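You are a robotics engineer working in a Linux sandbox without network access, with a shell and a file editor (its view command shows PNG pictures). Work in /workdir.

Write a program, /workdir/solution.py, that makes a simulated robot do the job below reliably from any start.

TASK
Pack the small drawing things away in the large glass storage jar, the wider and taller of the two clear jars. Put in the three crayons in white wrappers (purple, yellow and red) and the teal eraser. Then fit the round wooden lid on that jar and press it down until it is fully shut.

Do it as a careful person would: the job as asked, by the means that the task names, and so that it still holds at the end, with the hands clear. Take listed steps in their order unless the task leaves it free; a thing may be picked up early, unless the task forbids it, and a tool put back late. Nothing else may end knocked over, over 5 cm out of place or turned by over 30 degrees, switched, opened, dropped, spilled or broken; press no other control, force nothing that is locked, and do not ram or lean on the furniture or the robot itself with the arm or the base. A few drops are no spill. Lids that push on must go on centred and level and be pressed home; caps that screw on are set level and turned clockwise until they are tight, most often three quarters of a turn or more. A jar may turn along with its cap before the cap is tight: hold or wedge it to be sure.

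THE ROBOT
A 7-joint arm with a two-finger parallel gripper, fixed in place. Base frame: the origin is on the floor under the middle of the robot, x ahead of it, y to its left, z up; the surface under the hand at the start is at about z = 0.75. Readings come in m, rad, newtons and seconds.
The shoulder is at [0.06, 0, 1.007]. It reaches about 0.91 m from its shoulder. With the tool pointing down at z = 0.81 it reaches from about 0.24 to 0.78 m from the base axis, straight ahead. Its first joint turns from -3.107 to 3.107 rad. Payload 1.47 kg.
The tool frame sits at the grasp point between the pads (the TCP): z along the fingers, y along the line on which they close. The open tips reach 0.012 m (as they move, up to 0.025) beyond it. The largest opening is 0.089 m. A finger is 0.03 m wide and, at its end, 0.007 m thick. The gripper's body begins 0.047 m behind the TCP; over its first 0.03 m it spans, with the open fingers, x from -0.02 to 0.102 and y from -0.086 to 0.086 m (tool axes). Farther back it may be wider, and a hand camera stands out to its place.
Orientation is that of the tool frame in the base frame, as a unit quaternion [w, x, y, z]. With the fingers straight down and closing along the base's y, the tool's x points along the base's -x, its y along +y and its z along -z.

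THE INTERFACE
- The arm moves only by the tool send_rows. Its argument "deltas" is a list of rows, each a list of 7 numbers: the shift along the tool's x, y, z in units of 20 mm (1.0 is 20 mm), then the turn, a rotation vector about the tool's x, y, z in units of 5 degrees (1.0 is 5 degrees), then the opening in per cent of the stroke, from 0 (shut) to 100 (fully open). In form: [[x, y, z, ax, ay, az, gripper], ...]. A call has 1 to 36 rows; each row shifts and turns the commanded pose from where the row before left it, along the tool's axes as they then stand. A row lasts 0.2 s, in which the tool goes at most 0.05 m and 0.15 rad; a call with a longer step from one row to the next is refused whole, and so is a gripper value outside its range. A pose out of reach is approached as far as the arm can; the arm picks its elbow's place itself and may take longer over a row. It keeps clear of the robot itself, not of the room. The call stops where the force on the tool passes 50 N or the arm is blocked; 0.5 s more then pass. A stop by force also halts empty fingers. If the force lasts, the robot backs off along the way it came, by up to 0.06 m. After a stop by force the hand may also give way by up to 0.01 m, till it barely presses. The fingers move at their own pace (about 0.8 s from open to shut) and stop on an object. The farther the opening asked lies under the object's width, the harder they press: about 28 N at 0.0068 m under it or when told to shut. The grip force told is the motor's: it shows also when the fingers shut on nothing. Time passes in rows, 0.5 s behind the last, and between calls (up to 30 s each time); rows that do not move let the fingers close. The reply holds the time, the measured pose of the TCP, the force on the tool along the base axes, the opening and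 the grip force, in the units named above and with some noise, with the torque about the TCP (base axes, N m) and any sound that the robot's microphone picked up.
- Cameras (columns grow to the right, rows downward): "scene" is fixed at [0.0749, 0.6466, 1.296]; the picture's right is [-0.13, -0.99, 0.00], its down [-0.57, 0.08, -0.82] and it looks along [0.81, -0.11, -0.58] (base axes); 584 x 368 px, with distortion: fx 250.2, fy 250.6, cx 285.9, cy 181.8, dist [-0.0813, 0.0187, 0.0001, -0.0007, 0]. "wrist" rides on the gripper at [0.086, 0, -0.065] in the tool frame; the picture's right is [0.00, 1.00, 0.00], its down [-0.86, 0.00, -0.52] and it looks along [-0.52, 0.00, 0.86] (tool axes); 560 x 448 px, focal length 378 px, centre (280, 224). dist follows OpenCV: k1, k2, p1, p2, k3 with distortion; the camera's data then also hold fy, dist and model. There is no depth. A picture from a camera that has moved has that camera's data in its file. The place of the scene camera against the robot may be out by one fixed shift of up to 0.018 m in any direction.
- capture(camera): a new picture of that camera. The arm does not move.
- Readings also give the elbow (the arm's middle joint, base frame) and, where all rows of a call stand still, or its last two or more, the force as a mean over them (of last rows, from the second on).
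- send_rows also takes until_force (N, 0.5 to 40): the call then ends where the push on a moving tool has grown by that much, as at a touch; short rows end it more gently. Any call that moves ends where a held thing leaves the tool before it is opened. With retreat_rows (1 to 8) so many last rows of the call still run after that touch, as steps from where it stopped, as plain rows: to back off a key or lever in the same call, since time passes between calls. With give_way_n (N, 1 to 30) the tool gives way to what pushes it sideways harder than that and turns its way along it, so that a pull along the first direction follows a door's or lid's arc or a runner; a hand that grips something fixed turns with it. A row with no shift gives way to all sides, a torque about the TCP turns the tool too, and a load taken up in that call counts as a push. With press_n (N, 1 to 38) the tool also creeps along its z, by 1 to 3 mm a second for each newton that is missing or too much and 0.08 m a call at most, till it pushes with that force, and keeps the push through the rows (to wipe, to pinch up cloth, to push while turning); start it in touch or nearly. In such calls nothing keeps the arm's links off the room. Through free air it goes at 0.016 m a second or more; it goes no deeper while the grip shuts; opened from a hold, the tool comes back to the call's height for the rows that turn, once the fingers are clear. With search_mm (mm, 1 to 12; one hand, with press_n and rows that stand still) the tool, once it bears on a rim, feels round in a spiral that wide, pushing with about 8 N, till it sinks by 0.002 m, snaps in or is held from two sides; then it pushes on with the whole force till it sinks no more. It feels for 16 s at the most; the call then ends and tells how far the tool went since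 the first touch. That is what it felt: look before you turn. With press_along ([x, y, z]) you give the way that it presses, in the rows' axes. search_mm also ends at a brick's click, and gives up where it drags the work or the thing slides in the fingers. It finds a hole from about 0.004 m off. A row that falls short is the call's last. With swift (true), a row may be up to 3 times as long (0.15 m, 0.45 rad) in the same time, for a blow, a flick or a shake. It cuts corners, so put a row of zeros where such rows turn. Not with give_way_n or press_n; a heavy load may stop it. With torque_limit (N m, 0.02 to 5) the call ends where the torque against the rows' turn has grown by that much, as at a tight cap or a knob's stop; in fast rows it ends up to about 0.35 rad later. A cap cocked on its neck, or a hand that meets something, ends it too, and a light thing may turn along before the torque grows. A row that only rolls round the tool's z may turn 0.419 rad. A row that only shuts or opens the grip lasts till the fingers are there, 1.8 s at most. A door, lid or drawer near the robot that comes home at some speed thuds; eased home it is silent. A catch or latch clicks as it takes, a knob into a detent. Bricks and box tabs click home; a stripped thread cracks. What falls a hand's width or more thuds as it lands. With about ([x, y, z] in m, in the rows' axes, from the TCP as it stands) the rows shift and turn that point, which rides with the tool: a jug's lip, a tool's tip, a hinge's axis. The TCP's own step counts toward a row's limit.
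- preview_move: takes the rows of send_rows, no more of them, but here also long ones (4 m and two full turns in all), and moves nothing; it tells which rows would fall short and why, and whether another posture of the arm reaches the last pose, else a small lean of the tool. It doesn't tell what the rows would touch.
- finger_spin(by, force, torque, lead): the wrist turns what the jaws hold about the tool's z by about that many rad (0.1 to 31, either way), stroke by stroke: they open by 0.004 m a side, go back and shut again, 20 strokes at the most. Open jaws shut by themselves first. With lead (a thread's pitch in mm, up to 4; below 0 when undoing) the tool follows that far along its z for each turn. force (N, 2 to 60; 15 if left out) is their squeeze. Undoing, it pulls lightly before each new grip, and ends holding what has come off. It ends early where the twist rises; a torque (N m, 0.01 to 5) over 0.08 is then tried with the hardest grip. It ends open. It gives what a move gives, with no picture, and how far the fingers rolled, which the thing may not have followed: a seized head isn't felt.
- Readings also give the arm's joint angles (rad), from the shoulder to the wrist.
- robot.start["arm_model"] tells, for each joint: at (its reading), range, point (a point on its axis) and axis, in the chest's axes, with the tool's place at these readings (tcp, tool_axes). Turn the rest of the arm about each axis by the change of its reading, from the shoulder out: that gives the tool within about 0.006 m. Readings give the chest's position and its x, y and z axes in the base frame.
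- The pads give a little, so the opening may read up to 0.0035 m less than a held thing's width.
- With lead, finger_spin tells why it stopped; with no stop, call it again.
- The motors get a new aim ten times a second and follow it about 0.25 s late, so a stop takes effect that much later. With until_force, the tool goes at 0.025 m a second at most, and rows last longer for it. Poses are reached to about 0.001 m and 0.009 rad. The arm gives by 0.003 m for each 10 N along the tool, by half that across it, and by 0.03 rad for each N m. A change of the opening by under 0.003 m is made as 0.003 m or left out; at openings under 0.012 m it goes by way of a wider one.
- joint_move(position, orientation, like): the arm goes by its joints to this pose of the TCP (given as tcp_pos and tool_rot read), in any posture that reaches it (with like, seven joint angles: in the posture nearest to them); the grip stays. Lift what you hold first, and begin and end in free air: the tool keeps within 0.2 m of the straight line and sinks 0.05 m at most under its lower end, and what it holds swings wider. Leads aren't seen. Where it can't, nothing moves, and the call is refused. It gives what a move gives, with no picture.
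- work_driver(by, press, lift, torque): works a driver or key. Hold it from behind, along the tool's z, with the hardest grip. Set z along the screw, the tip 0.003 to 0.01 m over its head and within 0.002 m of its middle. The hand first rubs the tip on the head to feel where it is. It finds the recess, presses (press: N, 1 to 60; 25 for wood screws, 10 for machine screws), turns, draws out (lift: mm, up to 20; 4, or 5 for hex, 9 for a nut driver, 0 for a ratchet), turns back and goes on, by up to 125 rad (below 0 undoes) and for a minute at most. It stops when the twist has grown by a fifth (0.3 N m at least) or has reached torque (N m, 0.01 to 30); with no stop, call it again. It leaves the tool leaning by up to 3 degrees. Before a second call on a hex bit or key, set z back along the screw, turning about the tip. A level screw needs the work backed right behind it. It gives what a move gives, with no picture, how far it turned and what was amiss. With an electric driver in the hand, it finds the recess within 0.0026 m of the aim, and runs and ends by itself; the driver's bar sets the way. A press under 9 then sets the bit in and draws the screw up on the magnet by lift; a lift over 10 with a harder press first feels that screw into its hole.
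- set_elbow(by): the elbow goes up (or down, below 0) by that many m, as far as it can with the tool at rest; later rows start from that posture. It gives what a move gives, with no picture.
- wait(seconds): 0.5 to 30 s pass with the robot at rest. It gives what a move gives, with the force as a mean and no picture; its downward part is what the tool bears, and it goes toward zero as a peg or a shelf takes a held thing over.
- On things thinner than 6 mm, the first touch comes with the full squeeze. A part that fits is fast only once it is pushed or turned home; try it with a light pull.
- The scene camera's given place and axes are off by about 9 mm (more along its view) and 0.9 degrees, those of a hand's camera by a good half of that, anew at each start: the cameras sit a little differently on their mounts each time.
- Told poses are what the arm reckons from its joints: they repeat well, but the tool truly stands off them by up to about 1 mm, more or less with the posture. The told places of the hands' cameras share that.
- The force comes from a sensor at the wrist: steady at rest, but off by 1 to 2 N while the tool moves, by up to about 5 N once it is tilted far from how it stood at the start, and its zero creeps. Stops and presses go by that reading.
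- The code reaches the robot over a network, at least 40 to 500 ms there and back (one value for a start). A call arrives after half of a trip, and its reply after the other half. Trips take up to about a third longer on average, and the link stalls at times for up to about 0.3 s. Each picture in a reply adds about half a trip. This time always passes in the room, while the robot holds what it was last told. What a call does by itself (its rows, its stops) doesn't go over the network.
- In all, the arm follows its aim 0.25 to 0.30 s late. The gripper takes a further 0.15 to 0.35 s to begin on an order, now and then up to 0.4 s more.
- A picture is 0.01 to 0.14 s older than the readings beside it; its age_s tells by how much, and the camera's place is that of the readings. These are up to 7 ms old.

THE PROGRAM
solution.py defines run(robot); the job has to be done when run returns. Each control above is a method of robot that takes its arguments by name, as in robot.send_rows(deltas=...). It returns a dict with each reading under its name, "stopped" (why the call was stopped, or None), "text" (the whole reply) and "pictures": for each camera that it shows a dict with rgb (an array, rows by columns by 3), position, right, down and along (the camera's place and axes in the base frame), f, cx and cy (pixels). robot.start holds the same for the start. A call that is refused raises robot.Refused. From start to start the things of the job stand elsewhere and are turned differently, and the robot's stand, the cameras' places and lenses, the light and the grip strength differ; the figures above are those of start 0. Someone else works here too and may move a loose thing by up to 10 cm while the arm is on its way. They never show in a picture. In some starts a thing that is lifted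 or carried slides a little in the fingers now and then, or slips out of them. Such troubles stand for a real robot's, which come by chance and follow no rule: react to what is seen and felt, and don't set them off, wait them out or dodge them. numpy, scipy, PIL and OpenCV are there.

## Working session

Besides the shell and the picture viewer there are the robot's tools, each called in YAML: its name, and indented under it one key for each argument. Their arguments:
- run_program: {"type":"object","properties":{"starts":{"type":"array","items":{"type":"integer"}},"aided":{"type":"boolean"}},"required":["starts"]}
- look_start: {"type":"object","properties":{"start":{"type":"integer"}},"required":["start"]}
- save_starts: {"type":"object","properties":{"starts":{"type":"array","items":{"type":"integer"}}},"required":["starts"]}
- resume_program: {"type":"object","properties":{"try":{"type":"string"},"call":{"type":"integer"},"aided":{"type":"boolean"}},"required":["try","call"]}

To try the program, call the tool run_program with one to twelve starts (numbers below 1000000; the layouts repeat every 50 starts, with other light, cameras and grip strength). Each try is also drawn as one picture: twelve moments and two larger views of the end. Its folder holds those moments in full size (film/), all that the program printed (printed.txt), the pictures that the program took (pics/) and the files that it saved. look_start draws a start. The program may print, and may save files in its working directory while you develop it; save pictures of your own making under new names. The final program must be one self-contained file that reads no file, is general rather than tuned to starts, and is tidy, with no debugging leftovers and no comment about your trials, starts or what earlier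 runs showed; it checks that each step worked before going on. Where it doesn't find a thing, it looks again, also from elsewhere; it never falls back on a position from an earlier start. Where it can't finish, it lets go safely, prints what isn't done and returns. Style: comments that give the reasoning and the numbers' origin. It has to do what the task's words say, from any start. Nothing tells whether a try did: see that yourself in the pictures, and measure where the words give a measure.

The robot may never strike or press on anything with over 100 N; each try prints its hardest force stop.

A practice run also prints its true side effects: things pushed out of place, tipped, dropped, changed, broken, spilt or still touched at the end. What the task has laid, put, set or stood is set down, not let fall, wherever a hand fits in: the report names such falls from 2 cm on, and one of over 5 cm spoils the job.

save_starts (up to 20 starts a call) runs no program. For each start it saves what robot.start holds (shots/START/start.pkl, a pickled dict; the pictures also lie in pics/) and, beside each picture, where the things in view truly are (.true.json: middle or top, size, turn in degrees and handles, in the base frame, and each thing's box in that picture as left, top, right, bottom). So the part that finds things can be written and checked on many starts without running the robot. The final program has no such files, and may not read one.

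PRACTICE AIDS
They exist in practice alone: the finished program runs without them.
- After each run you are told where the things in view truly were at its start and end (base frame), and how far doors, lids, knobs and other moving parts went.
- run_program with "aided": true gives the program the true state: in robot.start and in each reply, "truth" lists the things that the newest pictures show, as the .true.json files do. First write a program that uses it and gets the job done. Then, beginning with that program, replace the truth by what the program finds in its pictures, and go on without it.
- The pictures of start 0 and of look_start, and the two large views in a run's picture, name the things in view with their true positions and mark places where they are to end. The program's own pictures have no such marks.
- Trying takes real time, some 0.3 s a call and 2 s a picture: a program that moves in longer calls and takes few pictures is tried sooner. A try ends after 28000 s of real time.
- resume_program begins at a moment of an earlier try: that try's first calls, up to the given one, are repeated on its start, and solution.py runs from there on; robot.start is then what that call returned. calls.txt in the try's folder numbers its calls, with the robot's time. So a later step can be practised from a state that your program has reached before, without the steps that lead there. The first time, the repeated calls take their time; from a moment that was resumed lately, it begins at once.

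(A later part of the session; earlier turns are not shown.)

```bash
cd /workdir; ls; wc -l dev/*.py; cat dev/build.sh; cat dev/geo.py dev/view.py
```

```text
dev
pics
runs
shots
solution.py
start0
v
   77 dev/arm.py
   81 dev/base.py
   46 dev/devwrap.py
   20 dev/e1.py
   27 dev/e2.py
   64 dev/e3.py
   11 dev/e4.py
   34 dev/e5.py
   46 dev/e6.py
   42 dev/geo.py
   19 dev/gv.py
  102 dev/items.py
   61 dev/jar.py
  299 dev/job.py
   70 dev/kin.py
   31 dev/lay.py
   18 dev/load.py
   12 dev/mont.py
  175 dev/plan.py
   10 dev/show.py
   10 dev/t_cal.py
   22 dev/t_col.py
   16 dev/t_it.py
   26 dev/t_items.py
   17 dev/t_jar.py
   12 dev/t_lid.py
   25 dev/t_plan.py
   16 dev/t_plan2.py
   15 dev/t_prof.py
   15 dev/t_prof2.py
  134 dev/view.py
 1553 total
#!/bin/sh
cd /workdir/dev
python3 - "$@" <<'PY'
import sys
parts=[open(f+'.py').read().strip('\n') for f in ('geo','view','jar','items','kin','plan','arm','job')]
s='\n\n\n'.join(parts)+'\n'
for f in sys.argv[1:]: s+='\n\n'+open(f+'.py').read()
s+=open('devwrap.py').read()
open('../solution.py','w').write(s); compile(s,'s','exec')
PY
import collections
import functools
import itertools

import cv2
import numpy as np
from scipy.optimize import least_squares, minimize
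from scipy.spatial.transform import Rotation

TABLE = 0.75
UP = np.array([0.0, 0.0, 1.0])
CAMERA_PLACE = np.array([0.086, 0.0, -0.065])
CAMERA_AXES = np.array([[0.0, 1.0, 0.0], [-0.8552, 0.0, -0.5182], [-0.5182, 0.0, 0.8552]]).T
JAR_RADIUS, JAR_HEIGHT = 0.050, 0.164
COLOURS = {"purple": (0.21, 0.41), "red": (0.69, 0.0), "yellow": (0.15, -0.51), "teal": (-0.58, 0.06), "wood": (0.20, -0.38)}
RIM = TABLE + JAR_HEIGHT


class Trouble(Exception):
    """A step went wrong in a way that a fresh attempt may mend."""


def unit(v):
    return np.asarray(v, float) / np.linalg.norm(v)


def turn(rotation_vector):
    return Rotation.from_rotvec(np.asarray(rotation_vector, float)).as_matrix()


def level(angle):
    """The level unit vector(s) at this angle from the base's x."""
    return np.stack([np.cos(angle), np.sin(angle), np.zeros_like(angle, dtype=float)], -1)


def wrap(angle):
    return (angle + np.pi) % (2 * np.pi) - np.pi


def tip_reach(opening):
    """How far the finger tips stand out beyond the TCP: 0.012 m open, 0.025 m shut, on an arc."""
    return 0.025 - 0.013 * (opening / 0.089) ** 2
def sample(image, pixels):
    """Bilinear samples of an image at an array of (column, row) places."""
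    flat = np.asarray(pixels, np.float32).reshape(-1, 2)
    padded = np.zeros((-(-len(flat) // 1024) * 1024, 2), np.float32)
    padded[:len(flat)] = flat
    out = cv2.remap(image, padded.reshape(-1, 1024, 2), None, cv2.INTER_LINEAR, borderMode=cv2.BORDER_CONSTANT)
    return out.reshape(len(padded), -1)[:len(flat)].reshape(pixels.shape[:-1] + image.shape[2:])


class View:
    """A picture of the wrist camera. `mount` is the shared correction of the camera's told pose:
    a shift and a rotation vector in the camera's own axes."""

    def __init__(self, picture, opening, mount):
        self.mount = mount
        self.log = np.log(picture["rgb"].astype(np.float32) + 8)
        red, green, blue = np.moveaxis(cv2.GaussianBlur(self.log, (0, 0), 0.7), -1, 0)
        tone = np.dstack([(red + green + blue) / 3, red - green, blue - green])
        self.tone = tone - np.median(tone[tone[..., 0] > np.percentile(tone[..., 0], 75) - 0.5], 0)
        self.told_place = np.array(picture["position"], float)
        axes = np.c_[picture["right"], picture["down"], picture["along"]]
        self.told_axes = Rotation.from_matrix(axes).as_matrix()
        self.f, self.centre = picture["f"], np.array([picture["cx"] - 0.5, picture["cy"] - 0.5])
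        self.free = np.zeros(self.log.shape[:2], np.float32)
        self.free[3:-3, 3:-3] = 1
        tip = tip_reach(opening)
        for side in (-1, 1):
            finger = np.array([[x, side * (opening / 2 + y), tip + z] for x in (-0.017, 0.017) for y, z in
                               ((-0.003, 0.002), (0.010, 0.002), (-0.003, -0.055), (0.03, -0.055))])
            local = ((finger - CAMERA_PLACE) @ CAMERA_AXES - mount[:3]) @ turn(mount[3:])
            self.hide(self.f * local[:, :2] / local[:, 2:] + self.centre)

    def hide(self, pixels):
        cv2.fillConvexPoly(self.free, cv2.convexHull(np.round(pixels).astype(np.int32)), 0)

    @property
    def place(self):
        return self.told_place + self.told_axes @ self.mount[:3]

    @property
    def axes(self):
        return self.told_axes @ turn(self.mount[3:])

    def project(self, points):
        local = (points - self.place) @ self.axes
        return self.f * local[..., :2] / np.maximum(local[..., 2:], 1e-3) + self.centre

    def rays(self, pixels):
        flat = (pixels - self.centre) / self.f
        return np.concatenate([flat, np.ones_like(flat[..., :1])], -1) @ self.axes.T

    def on_plane(self, pixels, z):
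        rays = self.rays(pixels)
        return self.place + rays * ((z - self.place[2]) / np.minimum(rays[..., 2:], -1e-3))

    def likeness(self, colour):
        """For each pixel, 0 to 1: how fully it shows this colour."""
        wanted = np.array(COLOURS[colour], np.float32)
        share = self.tone[..., 1:] @ wanted / (wanted @ wanted)
        stray = np.abs(self.tone[..., 1:] @ (wanted[::-1] * np.float32([1, -1]))) / (wanted @ wanted)
        lit = np.clip((self.tone[..., 0] + 1.7) / 0.4, 0, 1)
        return np.clip(share, 0, 1) * np.exp(-(stray / 0.35) ** 2) * lit * self.free

    def sees(self, points):
        return sample(self.free, self.project(points)) > 0.99

    def from_above(self, z, step, reach=0.45):
        """The picture laid on the level plane at z, `step` m a cell, as far as `reach` from under the
        camera. Gives the colours, where they are valid, and the cells' places; cell [j, i] is at x_i, y_j."""
        rows, columns = self.free.shape
        corners = self.on_plane(np.array([[0, 0], [columns, 0], [0, rows], [columns, rows]], float), z)[:, :2]
        low = np.maximum(corners.min(0), self.place[:2] - reach)
        high = np.maximum(np.minimum(corners.max(0), self.place[:2] + reach), low + 0.1)
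        x, y = np.meshgrid(*(np.arange(int(a / step), int(b / step)) * step for a, b in zip(low, high)))
        cells = np.stack([x, y, np.full_like(x, z)], -1)
        pixels = self.project(cells)
        valid = (sample(self.free, pixels) > 0.99) & (np.linalg.norm(cells - self.place - (z - self.place[2]) * UP, axis=-1) < reach)
        return sample(self.log, pixels), valid, cells


def table_matches(views):
    """Pixel pairs at which two views show the same patch of the table's stains."""
    step, half, slack = 0.001, 16, 18
    maps = []
    for view in views:
        colours, valid, cells = view.from_above(TABLE, step, 0.4)
        detail = cv2.GaussianBlur(colours, (0, 0), 1.0) - cv2.GaussianBlur(colours, (0, 0), 5)
        valid &= colours.mean(-1) > np.percentile(view.log.mean(-1), 75) - 0.9
        valid = cv2.erode(valid.astype(np.uint8), np.ones((2 * half + 9,) * 2), borderValue=0) > 0
        maps.append((detail, valid, cells))
    matches = []
    for a, b in itertools.combinations(range(len(views)), 2):
        (detail_a, valid_a, cells_a), (detail_b, valid_b, cells_b) = maps[a], maps[b]
        di, dj = np.round((cells_a[0, 0, :2] - cells_b[0, 0, :2]) / step).astype(int)
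        here, there = [], []
        for j, i in np.argwhere(valid_a[::28, ::28]) * 28:
            m, n, r = j + dj, i + di, half + slack
            if not (r <= m < valid_b.shape[0] - r and r <= n < valid_b.shape[1] - r and valid_b[m, n]):
                continue
            fit = cv2.matchTemplate(detail_b[m - r:m + r + 1, n - r:n + r + 1],
                                    detail_a[j - half:j + half + 1, i - half:i + half + 1], cv2.TM_CCOEFF_NORMED)
            _, best, _, (u, v) = cv2.minMaxLoc(fit)
            if best < 0.6 or not (0 < u < 2 * slack and 0 < v < 2 * slack):
                continue
            patch = fit[v - 1:v + 2, u - 1:u + 2].astype(float)
            slope = np.array([patch[1, 2] - patch[1, 0], patch[2, 1] - patch[0, 1]]) / 2
            cross = (patch[2, 2] + patch[0, 0] - patch[0, 2] - patch[2, 0]) / 4
            bend = -np.array([[patch[1, 2] + patch[1, 0] - 2 * best, cross], [cross, patch[2, 1] + patch[0, 1] - 2 * best]])
            if np.linalg.eigvalsh(bend)[0] < 0.04:      # a ridge: the patch could slide along it
                continue
            shift = np.array([u, v]) - slack + np.linalg.solve(bend, slope)
            here.append(cells_a[j, i])
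            there.append(cells_b[m, n] + np.r_[shift * step, 0])
        if here:
            matches.append((views[a], views[a].project(np.array(here)), views[b], views[b].project(np.array(there))))
    return matches


def calibrate(views, mount):
    """Sets `mount` so that the table's stains fall on the same places from every view."""
    matches = table_matches(views)
    if not matches:
        return 0, np.inf
    spread = np.array([0.005] * 3 + [0.009] * 3)

    def gaps(trial):
        mount[:] = trial * spread
        return np.concatenate([(a.on_plane(pa, TABLE) - b.on_plane(pb, TABLE))[:, :2] for a, pa, b, pb in matches])

    trial = mount / spread
    for scale in (0.003, 0.001, 0.0004):
        trial = least_squares(lambda t: np.r_[gaps(t).ravel() / scale, 0.5 * t], trial, loss="cauchy").x
    misfit = np.linalg.norm(gaps(trial), axis=1)
    return int((misfit < 0.001).sum()), np.median(misfit)
```

```bash
cd /workdir; cat dev/jar.py dev/items.py
```

```text
def jar_outline(view, centres, n, radius=JAR_RADIUS):
    """Points on the outline of a jar standing at each of `centres`, in four parts of n points: its two
    sides, the near arc of its foot and the near arc of its rim. Also gives the points a little to
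    the brighter side of each: less glass lies in the way outside the jar and through its mouth."""
    towards = view.place[:2] - centres[:, :2]
    bearing = np.arctan2(towards[:, 1], towards[:, 0])[:, None]
    graze = np.arccos(np.clip(radius / np.linalg.norm(towards, axis=1), 0, 0.9))[:, None]
    sweep, flat = np.linspace(-1, 1, n), np.zeros(n)
    angle = bearing + graze * np.r_[flat - 1, flat + 1, 0.8 * sweep, 0.8 * sweep]
    height = JAR_HEIGHT * np.r_[0.52 + 0.42 * sweep, 0.52 + 0.42 * sweep, flat + 0.001, flat + 1]
    out = level(angle)
    inset = np.r_[flat, flat, flat + 0.001, flat + 0.0028]
    points = centres[:, None] + (radius - inset)[:, None] * out + height[:, None] * UP
    along = np.where(np.arange(4 * n)[:, None] < 2 * n, UP, np.cross(UP, out))
    brighter = out * np.r_[np.ones(3 * n), -np.ones(n)][:, None]
    pixels = view.project(points)
    tangent = view.project(points + 0.001 * along) - pixels
    normal = tangent[..., ::-1] * [1, -1] / (np.linalg.norm(tangent, axis=-1, keepdims=True) + 1e-9)
    normal *= np.sign(np.sum(normal * (view.project(points + 0.001 * brighter) - pixels), -1, keepdims=True))
    return pixels, normal


def edge_field(view, blur):
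    grey = cv2.GaussianBlur(view.log.mean(-1), (0, 0), blur)
    lit = cv2.erode(grey, np.ones((5, 5))) > np.percentile(grey, 75) - 1.2
    return np.dstack([cv2.Sobel(grey, cv2.CV_32F, 1, 0) / 8, cv2.Sobel(grey, cv2.CV_32F, 0, 1) / 8, view.free * lit])


def outline_votes(view, field, centres, n, floor=0.008, radius=JAR_RADIUS):
    pixels, normal = jar_outline(view, centres, n, radius)
    seen = sample(field, pixels)
    slope, weight = seen[..., :2], seen[..., 2]
    across = np.sum(slope * normal, -1)
    agreement = across ** 3 / (np.sum(slope ** 2, -1) + floor ** 2) ** 1.5
    return (agreement * weight).reshape(-1, 4, n).mean(-1), weight.reshape(-1, 4, n).mean(-1)


def outline_fit(views, fields, centres, n, floor=0.008):
    votes, seen = np.sum([outline_votes(view, field, centres, n, floor) for view, field in zip(views, fields)], 0)
    return votes @ [1, 1, 0.7, 0.5], seen @ [1, 1, 0.7, 0.5]


def search_jar(views, around, within):
    """The likeliest place of the jar within a distance of a point, the share of its outline that fits there, and how much of it shows."""
    ticks = np.arange(-within, within + 1e-6, 0.004)
    centres = around + np.stack([*np.meshgrid(ticks, ticks), np.zeros((len(ticks),) * 2)], -1).reshape(-1, 3)
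    centres = centres[(np.linalg.norm(centres - around, axis=1) <= within) & (np.linalg.norm(centres[:, :2], axis=1) < 0.88)]
    fields = [edge_field(view, 1.8) for view in views]
    votes, seen = np.concatenate([outline_fit(views, fields, part, 12) for part in np.array_split(centres, 1 + len(centres) // 4000)], 1)
    centre = refine_jar(views, centres[np.argmax(votes / np.sqrt(seen + 2))])
    votes, seen = outline_fit(views, fields, centre[None], 40)
    return centre, votes[0] / max(seen[0], 1e-6), seen[0]


def refine_jar(views, centre):
    for blur, floor in ((2.0, 0.008), (1.0, 0.03)):
        fields = [edge_field(view, blur) for view in views]
        best = minimize(lambda shift: -outline_fit(views, fields, centre[None] + np.r_[shift, 0] / 1000, 40, floor)[0][0], [0, 0],
                        method="Nelder-Mead", options={"initial_simplex": [[0, 0], [2, 0], [0, 2]], "xatol": 0.03, "fatol": 1})
        centre = centre + np.r_[best.x, 0] / 1000
    return centre
def probe(view, image, poses, z, xs, ys):
    """Samples of an image on a grid (xs along, ys across, in mm) laid at each (x, y, yaw) of poses."""
    along = level(poses[:, 2])[:, None, None]
    points = (np.c_[poses[:, :2], np.full(len(poses), z)][:, None, None]
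              + along * np.array(xs)[:, None] / 1000 + np.cross(UP, along) * np.array(ys)[:, None, None] / 1000)
    return sample(image, view.project(points))


def crayon_cues(view, paint, poses):
    """A crayon, from -46 to 46 mm: coloured butt to -41, white wrapper to 28 (printed in the middle), coloured point."""
    z = TABLE + 0.005
    tone = probe(view, view.tone, poses, z, (-37, -31, -25, 10, 17, 24), (-2, 0, 2, -6.5, 6.5))
    wrapper = tone[:, :3].mean(1)
    ridge = np.clip((wrapper[:, None, :, 0] - tone[:, 3:, :, 0]) / 0.25, -1, 1.3).reshape(-1, 4, 3).mean(2)
    white = np.exp(-(np.linalg.norm(wrapper[..., 1:] - [0.04, 0], axis=-1) / 0.12) ** 2).mean(1)
    point = probe(view, paint, poses, z, (30.5, 33, 36, 39), (-1, 1)).mean((1, 2))
    butt = probe(view, paint, poses, z, (-44.5, -43), (-1.5, 1.5)).mean((1, 2))
    beside = probe(view, paint, poses, z, (33, 38, 43), (-6.5, 6.5)).mean((1, 2))
    return np.c_[ridge, white, point / 0.8, 0.35 + butt, 1.2 - beside, np.minimum(1, 1.3 + np.median(wrapper[..., 0], axis=1))]


def eraser_cues(view, paint, poses):
    """The eraser, from -31 to 31 mm and 22 mm wide: teal sleeve to 7 (printed along the middle), then bare white rubber."""
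    z = TABLE + 0.012
    sleeve = probe(view, paint, poses, z, (-28, -20, -12, -4, 4), (-8, 8, -14, 14)).mean(2)
    ends = probe(view, paint, poses, z, (-35, 11), (-7, 0, 7)).mean(1)
    tone = probe(view, view.tone, poses, z, (11, 19, 27, -26, -12, 3), (-7, 7))
    white = np.exp(-(np.linalg.norm(tone[:, :, :3, 1:] - 0.03, axis=-1) / 0.15) ** 2).mean((1, 2))
    step = np.clip((tone[:, :, :3, 0].mean((1, 2)) - tone[:, :, 3:, 0].mean((1, 2))) / 0.4, -1, 1)
    return np.c_[sleeve[:, :2] / 0.8, 1 - sleeve[:, 2:].mean(1), 1 - ends.mean(1), white, step]


def find_item(view, colour):
    """Where the crayon of this colour, or the teal eraser, lies on the table: (x, y, yaw), and the weakest of its cues."""
    cues, lever = (eraser_cues, -0.012) if colour == "teal" else (crayon_cues, 0.034)
    paint = view.likeness(colour)

    def merit(poses):
        values = cues(view, paint, poses)
        return values.mean(1) + 0.5 * values.min(1)

    width = (0.006 if colour == "teal" else 0.0015) * view.f / (view.place[2] - TABLE)
    spots = cv2.GaussianBlur(paint, (0, 0), width) - cv2.GaussianBlur(paint, (0, 0), 3 * width)
    seeds = view.on_plane(np.argwhere(spots > 0.12)[:, ::-1].astype(float), TABLE + 0.008)
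    strength = spots[spots > 0.12]
    order = np.argsort(-strength)
    cell = np.round(seeds[order, :2] / 0.0025) @ [1, 10000]
    seeds = seeds[order[np.sort(np.unique(cell, return_index=True)[1])]]
    seeds = seeds[np.linalg.norm(seeds[:, :2], axis=1) < 0.92][:500]
    if not len(seeds):
        return None, 0.0
    yaws = np.tile(np.radians(np.arange(0, 360, 4.0)), len(seeds))
    poses = np.c_[(np.repeat(seeds, 90, 0) - lever * level(yaws))[:, :2], yaws]
    rough = merit(poses).reshape(-1, 90)
    steps = np.array(list(itertools.product((-1, 0, 1), repeat=3))) * [0.001, 0.001, 0.03]
    found = []
    for seed in np.argsort(-rough.max(1))[:12]:
        pose = poses[seed * 90 + rough[seed].argmax()]
        for size in (2, 2, 1, 1, 1, 0.5, 0.5, 0.25, 0.25):
            pose = pose + size * steps[merit(pose + size * steps).argmax()]
        found.append(pose)
    best = np.array(found)[merit(np.array(found)).argmax()]
    return best, cues(view, paint, best[None]).min()


def lid_outline(view, centre, axes, radius=0.050, n=72):
    """The lid's outline as this view has it, for a top face at `centre` with these axes: the top's edge
    where the flank is turned away, the flange's lower edge where the flank shows."""
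    out = level(np.arange(n) * 2 * np.pi / n) @ axes.T
    top = centre + radius * out
    shows = np.sum((view.place - top) * out, -1, keepdims=True) > 0
    return top - shows * 0.015 * axes[:, 2], out


def lid_edges(view, wood, centre, axes, span):
    """How far, in m, the wood ends outside the outline, along each of its spokes, and how surely."""
    points, out = lid_outline(view, centre, axes)
    offsets = np.linspace(-span, span, 41)
    pixels = view.project(points[:, None] + out[:, None] * offsets[:, None])
    profile = sample(wood, pixels)
    drop = profile[:, :-4] - profile[:, 4:]
    weights = np.clip(drop - 0.5 * drop.max(1, keepdims=True), 0, None) + 1e-9
    sure = (profile[:, :8].mean(1) - profile[:, -8:].mean(1) > 0.4) & (sample(view.free, pixels).min(1) > 0.99)
    return (weights @ offsets[2:-2] / weights.sum(1)), sure, out


def find_lid(view, z=TABLE + 0.025):
    wood = np.clip(view.likeness("wood") / 0.75, 0, 1)
    pixels = np.argwhere(cv2.erode(wood, np.ones((15, 15)))[::4, ::4] > 0.7)[:, ::-1] * 4.0
    seeds = view.on_plane(pixels, z)
    if not len(seeds):
        return None, 0.0
    spokes = level(np.radians(np.arange(0, 360, 15.0)))
    inner, outer = (sample(wood, view.project(seeds[:, None] + r * spokes)) for r in (0.043, 0.062))
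    centre = seeds[(inner * (1 - outer)).mean(1).argmax()]
    for span in (0.012, 0.006, 0.004):
        offset, sure, out = lid_edges(view, wood, centre, np.eye(3), span)
        if sure.sum() < 24:
            return None, 0.0
        fit = least_squares(lambda c: (offset - out[:, :2] @ c)[sure] / 0.001, np.zeros(2), loss="cauchy", x_scale=0.001)
        centre = centre + np.r_[fit.x, 0]
    return centre, np.sum(np.abs(fit.fun) < 1.2) / len(sure)
```

```bash
cd /workdir; cat dev/kin.py dev/plan.py dev/arm.py
```

```text
def tool_down(heading, pitch=0.0, roll=0.0):
    """Tool axes with the fingers down and the camera looking toward `heading`. A pitch over 0 swings
    the fingers that way and lowers the camera; a roll swings them along the line of the jaws."""
    return turn(heading * UP) @ turn([roll, 0, 0]) @ np.diag([-1.0, 1.0, -1.0]) @ turn([0, -pitch, 0])


def camera_pose(place, target, heading):
    """The tool pose that puts the camera at `place`, aimed at `target`, the picture's down toward `heading`."""
    along = unit(target - place)
    down = unit(level(heading) - along * (level(heading) @ along))
    axes = np.c_[np.cross(down, along), down, along] @ CAMERA_AXES.T
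    axes = Rotation.from_matrix(axes).as_matrix()
    return place - axes @ CAMERA_PLACE, axes


class Kinematics:
    def __init__(self, start):
        model, chest, frame = start["arm_model"], np.array(start["chest position"]), np.array(start["chest axes"])
        self.rest, self.limits = np.array(model["at"]), np.array(model["range"])
        self.points = chest + np.array(model["point"]) @ frame
        self.axes = np.array([unit(axis) for axis in model["axis"]]) @ frame
        self.rest_place, self.rest_tool = chest + np.array(model["tcp"]) @ frame, (np.array(model["tool_axes"]) @ frame).T

    def bearing(self, place):
        """The direction in which a place lies from the shoulder."""
        return np.arctan2(place[1] - self.points[0, 1], place[0] - self.points[0, 0])

    def forward(self, joints):
        """The tool's place and axes, and a point and the axis of each joint."""
        steps = turn(self.axes * (joints - self.rest)[:, None])
        rotation, shift, points, axes = np.eye(3), np.zeros(3), [], []
        for point, axis, step in zip(self.points, self.axes, steps):
            points.append(rotation @ point + shift)
            axes.append(rotation @ axis)
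            shift, rotation = shift + rotation @ (point - step @ point), rotation @ step
        return rotation @ self.rest_place + shift, rotation @ self.rest_tool, np.array(points), np.array(axes)

    def solve(self, place, tool, joints=None):
        """Joint angles for a pose, near `joints` or else near the upright posture; None unless the arm is at ease there."""
        if joints is None:
            bearing, heading = self.bearing(place), np.arctan2(-tool[0, 1], tool[1, 1]) 
            joints = np.array([bearing, 0.3, 0, 1.7, 0, 1.3, wrap(bearing - heading + np.pi)])
        low, high = self.limits[:, 0] + 0.08, self.limits[:, 1] - 0.08
        low[3], high[3] = 0.62, 2.8
        for _ in range(40):
            joints = np.clip(joints, low, high)
            at, axes, points, spins = self.forward(joints)
            error = np.r_[place - at, 0.3 * Rotation.from_matrix(tool @ axes.T).as_rotvec()]
            if np.linalg.norm(error) < 3e-4:
                return joints
            jacobian = np.vstack([np.cross(spins, at - points).T, 0.3 * spins.T])
            change = jacobian.T @ np.linalg.solve(jacobian @ jacobian.T + 1e-4 * np.eye(6), error)
            joints = joints + change * min(1, 0.3 / np.abs(change).max())
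        return None

    def follow(self, places, tool):
        """The postures along straight lines through `places`, 0.04 m apart at most, or None."""
        postures = [self.solve(places[0], tool)]
        for a, b in zip(places, places[1:]):
            for place in np.linspace(a, b, 2 + int(np.linalg.norm(b - a) / 0.04))[1:]:
                if postures[-1] is None:
                    return None
                postures.append(self.solve(place, tool, postures[-1]))
        return None if postures[-1] is None else np.array(postures)

    def forearm(self, joints):
        """Points on the middle line of the wrist and the forearm."""
        points = self.forward(joints)[2]
        over_flange = points[6] + (points[6] - self.forward(joints)[0]) * 0.66
        return np.r_[np.linspace(points[6], over_flange, 4), np.linspace(over_flange, points[5], 3), np.linspace(points[5], points[3], 10)]
def block(x, y, z, spacing):
    """Points on the faces of a box with these (low, high) bounds."""
    axes = [np.linspace(a, b, 2 + int(abs(b - a) / spacing)) for a, b in (x, y, z)]
    grid = np.stack(np.meshgrid(*axes, indexing="ij"), -1)
    skin = np.ones(grid.shape[:3], bool)
    skin[1:-1, 1:-1, 1:-1] = False
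    return grid[skin]


@functools.lru_cache(None)
def hand_points(opening):
    tip, half = tip_reach(opening), opening / 2
    side = [block((-0.015, 0.015), (half, half + 0.007), (tip - 0.014, tip), 0.008),
            block((-0.015, 0.015), (half, half + 0.013), (tip - 0.042, tip - 0.014), 0.012),
            block((-0.015, 0.015), (half, half + 0.022), (tip - 0.053, tip - 0.053), 0.012),
            block((-0.015, 0.015), (half, half + 0.032), (tip - 0.063, tip - 0.063), 0.012),
            block((-0.018, 0.018), (0.03, 0.053 + 0.4 * opening), (-0.10, -0.042), 0.015)]
    side = np.concatenate(side)
    return np.concatenate([side, side * [1, -1, 1],
                           block((-0.024, 0.024), (-0.052, 0.052), (-0.08, -0.047), 0.02),
                           block((-0.037, 0.037), (-0.052, 0.052), (-0.19, -0.08), 0.02),
                           block((-0.06, -0.037), (-0.035, 0.035), (-0.125, -0.08), 0.02),
                           block((0.078, 0.113), (-0.022, 0.022), (-0.103, -0.05), 0.02),
                           block((0.037, 0.09), (-0.022, 0.022), (-0.125, -0.09), 0.02)])


def clearance(points, posts):
    """The least distance between points and upright cylinders on the table, given as (x, y, radius, height)."""
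    posts = np.reshape(posts, (-1, 4))
    if not len(posts):
        return np.inf
    beside = np.linalg.norm(points[:, None, :2] - posts[:, :2], axis=-1) - posts[:, 2]
    above = points[:, 2:] - TABLE - posts[:, 3]
    return np.min(np.hypot(np.maximum(beside, 0), np.maximum(above, 0)) + np.minimum(np.maximum(beside, above), 0))


Item = collections.namedtuple("Item", "name length width height")
ITEMS = {"purple": Item("purple crayon", 0.092, 0.008, 0.008), "yellow": Item("yellow crayon", 0.092, 0.008, 0.008),
         "red": Item("red crayon", 0.092, 0.008, 0.008), "teal": Item("teal eraser", 0.062, 0.022, 0.012)}
Reach = collections.namedtuple("Reach", "tool high near place joints")
Grasp = collections.namedtuple("Grasp", "tool place opening held")
TRAVEL = 1.07


def reach_down(arm, tool, place, lift, load, posts):
    """A way from travel height down to `place`, upright for its last `lift` m, with its cost; None if there is none."""
    for pull in (0.0, 0.04, 0.08, 0.13):
        high = np.r_[place[:2], max(TRAVEL, place[2] + lift)] - pull * level(arm.bearing(place))
        postures = arm.follow([high, place + lift * UP, place], tool)
        if postures is None or postures[0, 3] < 0.8:
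            continue
        way = np.linspace(high, place + lift * UP, 12)
        room = min(min(clearance(at + load @ tool.T, posts) for at in way),
                   min(clearance(arm.forearm(joints), posts) for joints in postures) - 0.065)
        if room < 0.004:
            continue
        strain = (max(0, postures[:, 3].max() - 2.55) * 4 + max(0, 0.85 - postures[:, 3].min()) * 4
                  + max(0, 0.35 - postures[:, 5].min()) * 3 + max(0, np.abs(postures[:, 2]).max() - 0.4)
                  + max(0, np.abs(postures[:, 6]).max() - 2.6) + max(0, 0.025 - room) * 80)
        return Reach(tool, high, place + lift * UP, place, postures[0]), strain + 2 * pull
    return None


def cheapest(options, attempt):
    """Options are (cost, ...) with costs that `attempt` can only add to: the best of them, tried lazily."""
    best, least = None, np.inf
    for option in sorted(options, key=lambda o: o[0])[:120]:
        if option[0] >= least:
            break
        result = attempt(*option[1:])
        if result and option[0] + result[1] < least:
            best, least = (result[0], option[1]), option[0] + result[1]
    if best is None:
        raise Trouble("the hand finds no way there")
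    return best


def outreach(points, place, arm):
    """How far the low parts of the hand stand out behind the work, where the tall things of the desk are."""
    low = points[points[:, 2] < TABLE + 0.21]
    return max(0, np.max((low - place) @ level(arm.bearing(place))) - 0.06)


def grasp_at(item, pose, style):
    flip, skew, pitch, roll, offset = style
    heading = pose[2] + flip + skew
    tool = tool_down(heading, pitch, roll)
    opening = round(item.width / np.cos(skew) + 0.024 + 0.02 * abs(np.tan(skew)), 3)
    grip = np.r_[pose[:2], TABLE] + offset * item.length * level(pose[2] + flip)
    corner = tool @ [-0.015, 0, tip_reach(item.width)]
    place = np.r_[grip[:2] - corner[:2], TABLE + 0.001 - (hand_points(item.width) @ tool[2]).min()]
    body = block(((offset - 0.5) * item.length, (offset + 0.5) * item.length), (-item.width / 2, item.width / 2), (0, item.height), 0.03)
    held = (grip + body @ turn((heading + np.pi) * UP).T - place) @ tool
    return Grasp(tool, place, opening, held)


def plan_grasp(arm, item, pose, posts, neighbours, tried=()):
    options = []
    for style in itertools.product((0, np.pi), (0, -0.3, 0.3, -0.6, 0.6), (-0.72, -0.6, -0.45, -0.3), (0, -0.15, 0.15), (0.25, 0.1)):
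        flip, skew, pitch, roll, offset = style
        grasp = grasp_at(item, pose, style)
        hand = grasp.place + hand_points(grasp.opening) @ grasp.tool.T
        room = clearance(hand, posts)
        if room < 0.004:
            continue
        cost = (2.5 * abs(skew) + 8 * abs(roll) + 5 * abs(pitch + 0.68) + 4 * (0.25 - offset)
                + 120 * max(0, 0.025 - room)
                + 400 * max(0, 0.005 - clearance(hand[hand[:, 2] < TABLE + 0.03], neighbours))
                + 400 * max(0, 0.003 - clearance(grasp.place + grasp.held @ grasp.tool.T, posts))
                + 15 * outreach(hand, grasp.place, arm)
                + sum(0.7 + 0.7 * (old == style) for old in tried if old[0] == flip))
        options.append((cost, style, grasp))
    return cheapest(options, lambda _, grasp: reach_down(arm, grasp.tool, grasp.place, 0.03, hand_points(grasp.opening), posts))


def plan_drop(arm, item, held, jar):
    bearing = arm.bearing(jar)
    hand = hand_points(item.width + 0.012)
    inside = np.r_[held, hand[hand[:, 2] > -0.015]]
    options = []
    for swing, pitch, lean in itertools.product(np.radians([0, -30, 30, -60, 60, -90, 90, -120, 120]), (0.45, 0.3, 0.15, 0), (0, 0.12, 0.25, 0.4)):
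        heading = bearing + np.pi + swing
        tool = turn(-lean * level(bearing + np.pi / 2)) @ tool_down(heading, pitch)
        frame = turn(heading * UP)
        extent = inside @ tool.T @ frame
        shift = -frame @ np.r_[(extent.min(0) + extent.max(0))[:2] / 2, 0]
        gap = JAR_RADIUS - 0.003 - np.linalg.norm((shift + inside @ tool.T)[:, :2], axis=1).max()
        points = shift + hand @ tool.T
        z = RIM + 0.007 - points[np.linalg.norm(points[:, :2], axis=1) > JAR_RADIUS - 0.011, 2].min()
        place = np.r_[(jar + shift)[:2], z]
        lowest = z + (held @ tool.T)[:, 2].min()
        if gap > 0.003:
            cost = max(0, 0.016 - gap) * 200 + 20 * (lowest - TABLE) + 0.3 * abs(swing) + lean
            options.append((cost, tool, place, RIM + 0.025 - lowest))
    posts = [(*jar[:2], JAR_RADIUS, JAR_HEIGHT)]
    return cheapest(options, lambda tool, place, lift: reach_down(arm, tool, place, lift, np.r_[hand, held], posts))


LID_AHEAD = 0.036
LID_GRIP = TABLE + 0.026


def plan_lid_grasp(arm, lid, posts, tried):
    hand = hand_points(0.089)
    options = []
    for heading in np.radians(np.arange(0, 360, 8.0)):
        tool, place = tool_down(heading), np.r_[lid[:2], LID_GRIP] - 0.052 * level(heading)
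        swept = np.r_[hand, hand - [0.022, 0, 0]]
        points = place + swept @ tool.T
        room = clearance(points, posts)
        if room > 0.004:
            cost = (120 * max(0, 0.03 - room) + 10 * outreach(points, lid, arm) + 0.2 * abs(wrap(heading - arm.bearing(lid) - np.pi))
                    + sum(3 for old in tried if abs(wrap(old - heading)) < 0.07))
            options.append((cost, heading, tool, place))
    return cheapest(options, lambda _, tool, place: reach_down(arm, tool, place, 0.04, swept, posts))


def plan_lid_fit(arm, jar, offset, heading_now):
    hand = hand_points(0.089)
    options = []
    for heading in heading_now + np.radians(np.arange(0, 360, 15.0)):
        tool = tool_down(heading)
        place = np.r_[jar[:2], RIM + 0.015] - tool @ offset
        options.append((0.3 * abs(wrap(heading - heading_now)), heading, tool, place))
    return cheapest(options, lambda _, tool, place: reach_down(arm, tool, place, 0.035, hand, []))


def plan_press(arm, jar):
    bearing, tip = arm.bearing(jar), tip_reach(0)
    options = []
    for lean in (0, 0.08, 0.16, 0.3):
        tool = tool_down(bearing + np.pi, -lean)
        touch = tool @ [-0.015 if lean else 0, 0, tip]
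        options.append((4 * lean, lean, tool, np.r_[jar[:2], RIM + 0.015] - touch))
    return cheapest(options, lambda _, tool, place: reach_down(arm, tool, place, 0.025, hand_points(0), []))
class Arm(Kinematics):
    def __init__(self, robot):
        super().__init__(robot.start)
        self.robot, self.now = robot, robot.start
        self.jaws = 100.0
        self.mount = np.zeros(6)

    @property
    def place(self):
        return np.array(self.now["tcp_pos"], float)

    @property
    def tool(self):
        return Rotation.from_quat(np.roll(self.now["tool_rot"], -1)).as_matrix()

    @property
    def opening(self):
        return self.now["opening"]

    def send(self, rows, **options):
        """Sends rows of (shift, turn) in m and rad; gives the reason if the call was stopped."""
        units = [0.02] * 3 + [np.radians(5)] * 3
        for first in range(0, len(rows), 36):
            deltas = [(row / units).tolist() + [self.jaws] for row in np.array(rows[first:first + 36], float)]
            self.now = self.robot.send_rows(deltas=deltas, **options)
            if self.now["stopped"]:
                break
        return self.now["stopped"]

    def glide(self, places, tool, step=0.03, **options):
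        at, axes, rows = self.place, self.tool, []
        for place in places:
            spin = Rotation.from_matrix(axes.T @ tool).as_rotvec()
            n = 1 + int(max(np.linalg.norm(place - at) / step, np.linalg.norm(spin) / 0.1))
            rows += [np.r_[(axes @ turn(spin * i / n)).T @ (place - at), spin] / n for i in range(n)]
            at, axes = place, tool
        return self.send(rows, **options)

    def go(self, places, tool, step=0.03, within=0.002):
        """Through free air, to the last of `places`."""
        for _ in range(3):
            stopped = self.glide(places, tool, step)
            if np.linalg.norm(self.place - places[-1]) < within and Rotation.from_matrix(self.tool.T @ tool).magnitude() < 0.015:
                return
            if stopped:
                break
            places = places[-1:]
        raise Trouble(f"the arm did not get there ({stopped})")

    def swing(self, place, tool, joints):
        self.rise()
        orientation = np.roll(Rotation.from_matrix(tool).as_quat(), 1)
        try:
            self.now = self.robot.joint_move(position=place.tolist(), orientation=orientation.tolist(), like=joints.tolist())
        except self.robot.Refused as refusal:
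            raise Trouble(f"the arm cannot swing there ({refusal})") from refusal
        if np.linalg.norm(self.place - place) > 0.01:
            raise Trouble(f"the swing fell short ({self.now['stopped']})")

    def rise(self):
        for _ in range(3):
            if self.place[2] > TRAVEL - 0.02:
                return
            joints = np.array(self.now["joint angles"])
            for pull in (0.0, 0.04, 0.08, 0.13):
                high = np.r_[self.place[:2], TRAVEL] - pull * level(self.bearing(self.place))
                if self.solve(high, self.tool, joints) is not None:
                    break
            self.glide([self.place + 0.03 * UP, high], self.tool)

    def grip(self, opening, rows=3):
        self.jaws = float(np.clip(100 * opening / 0.089, 0, 100))
        self.send(np.zeros((rows, 6)))

    def look(self):
        self.send(np.zeros((1, 6)))
        return View(self.robot.capture(camera="wrist")["pictures"]["wrist"], self.opening, self.mount)
```

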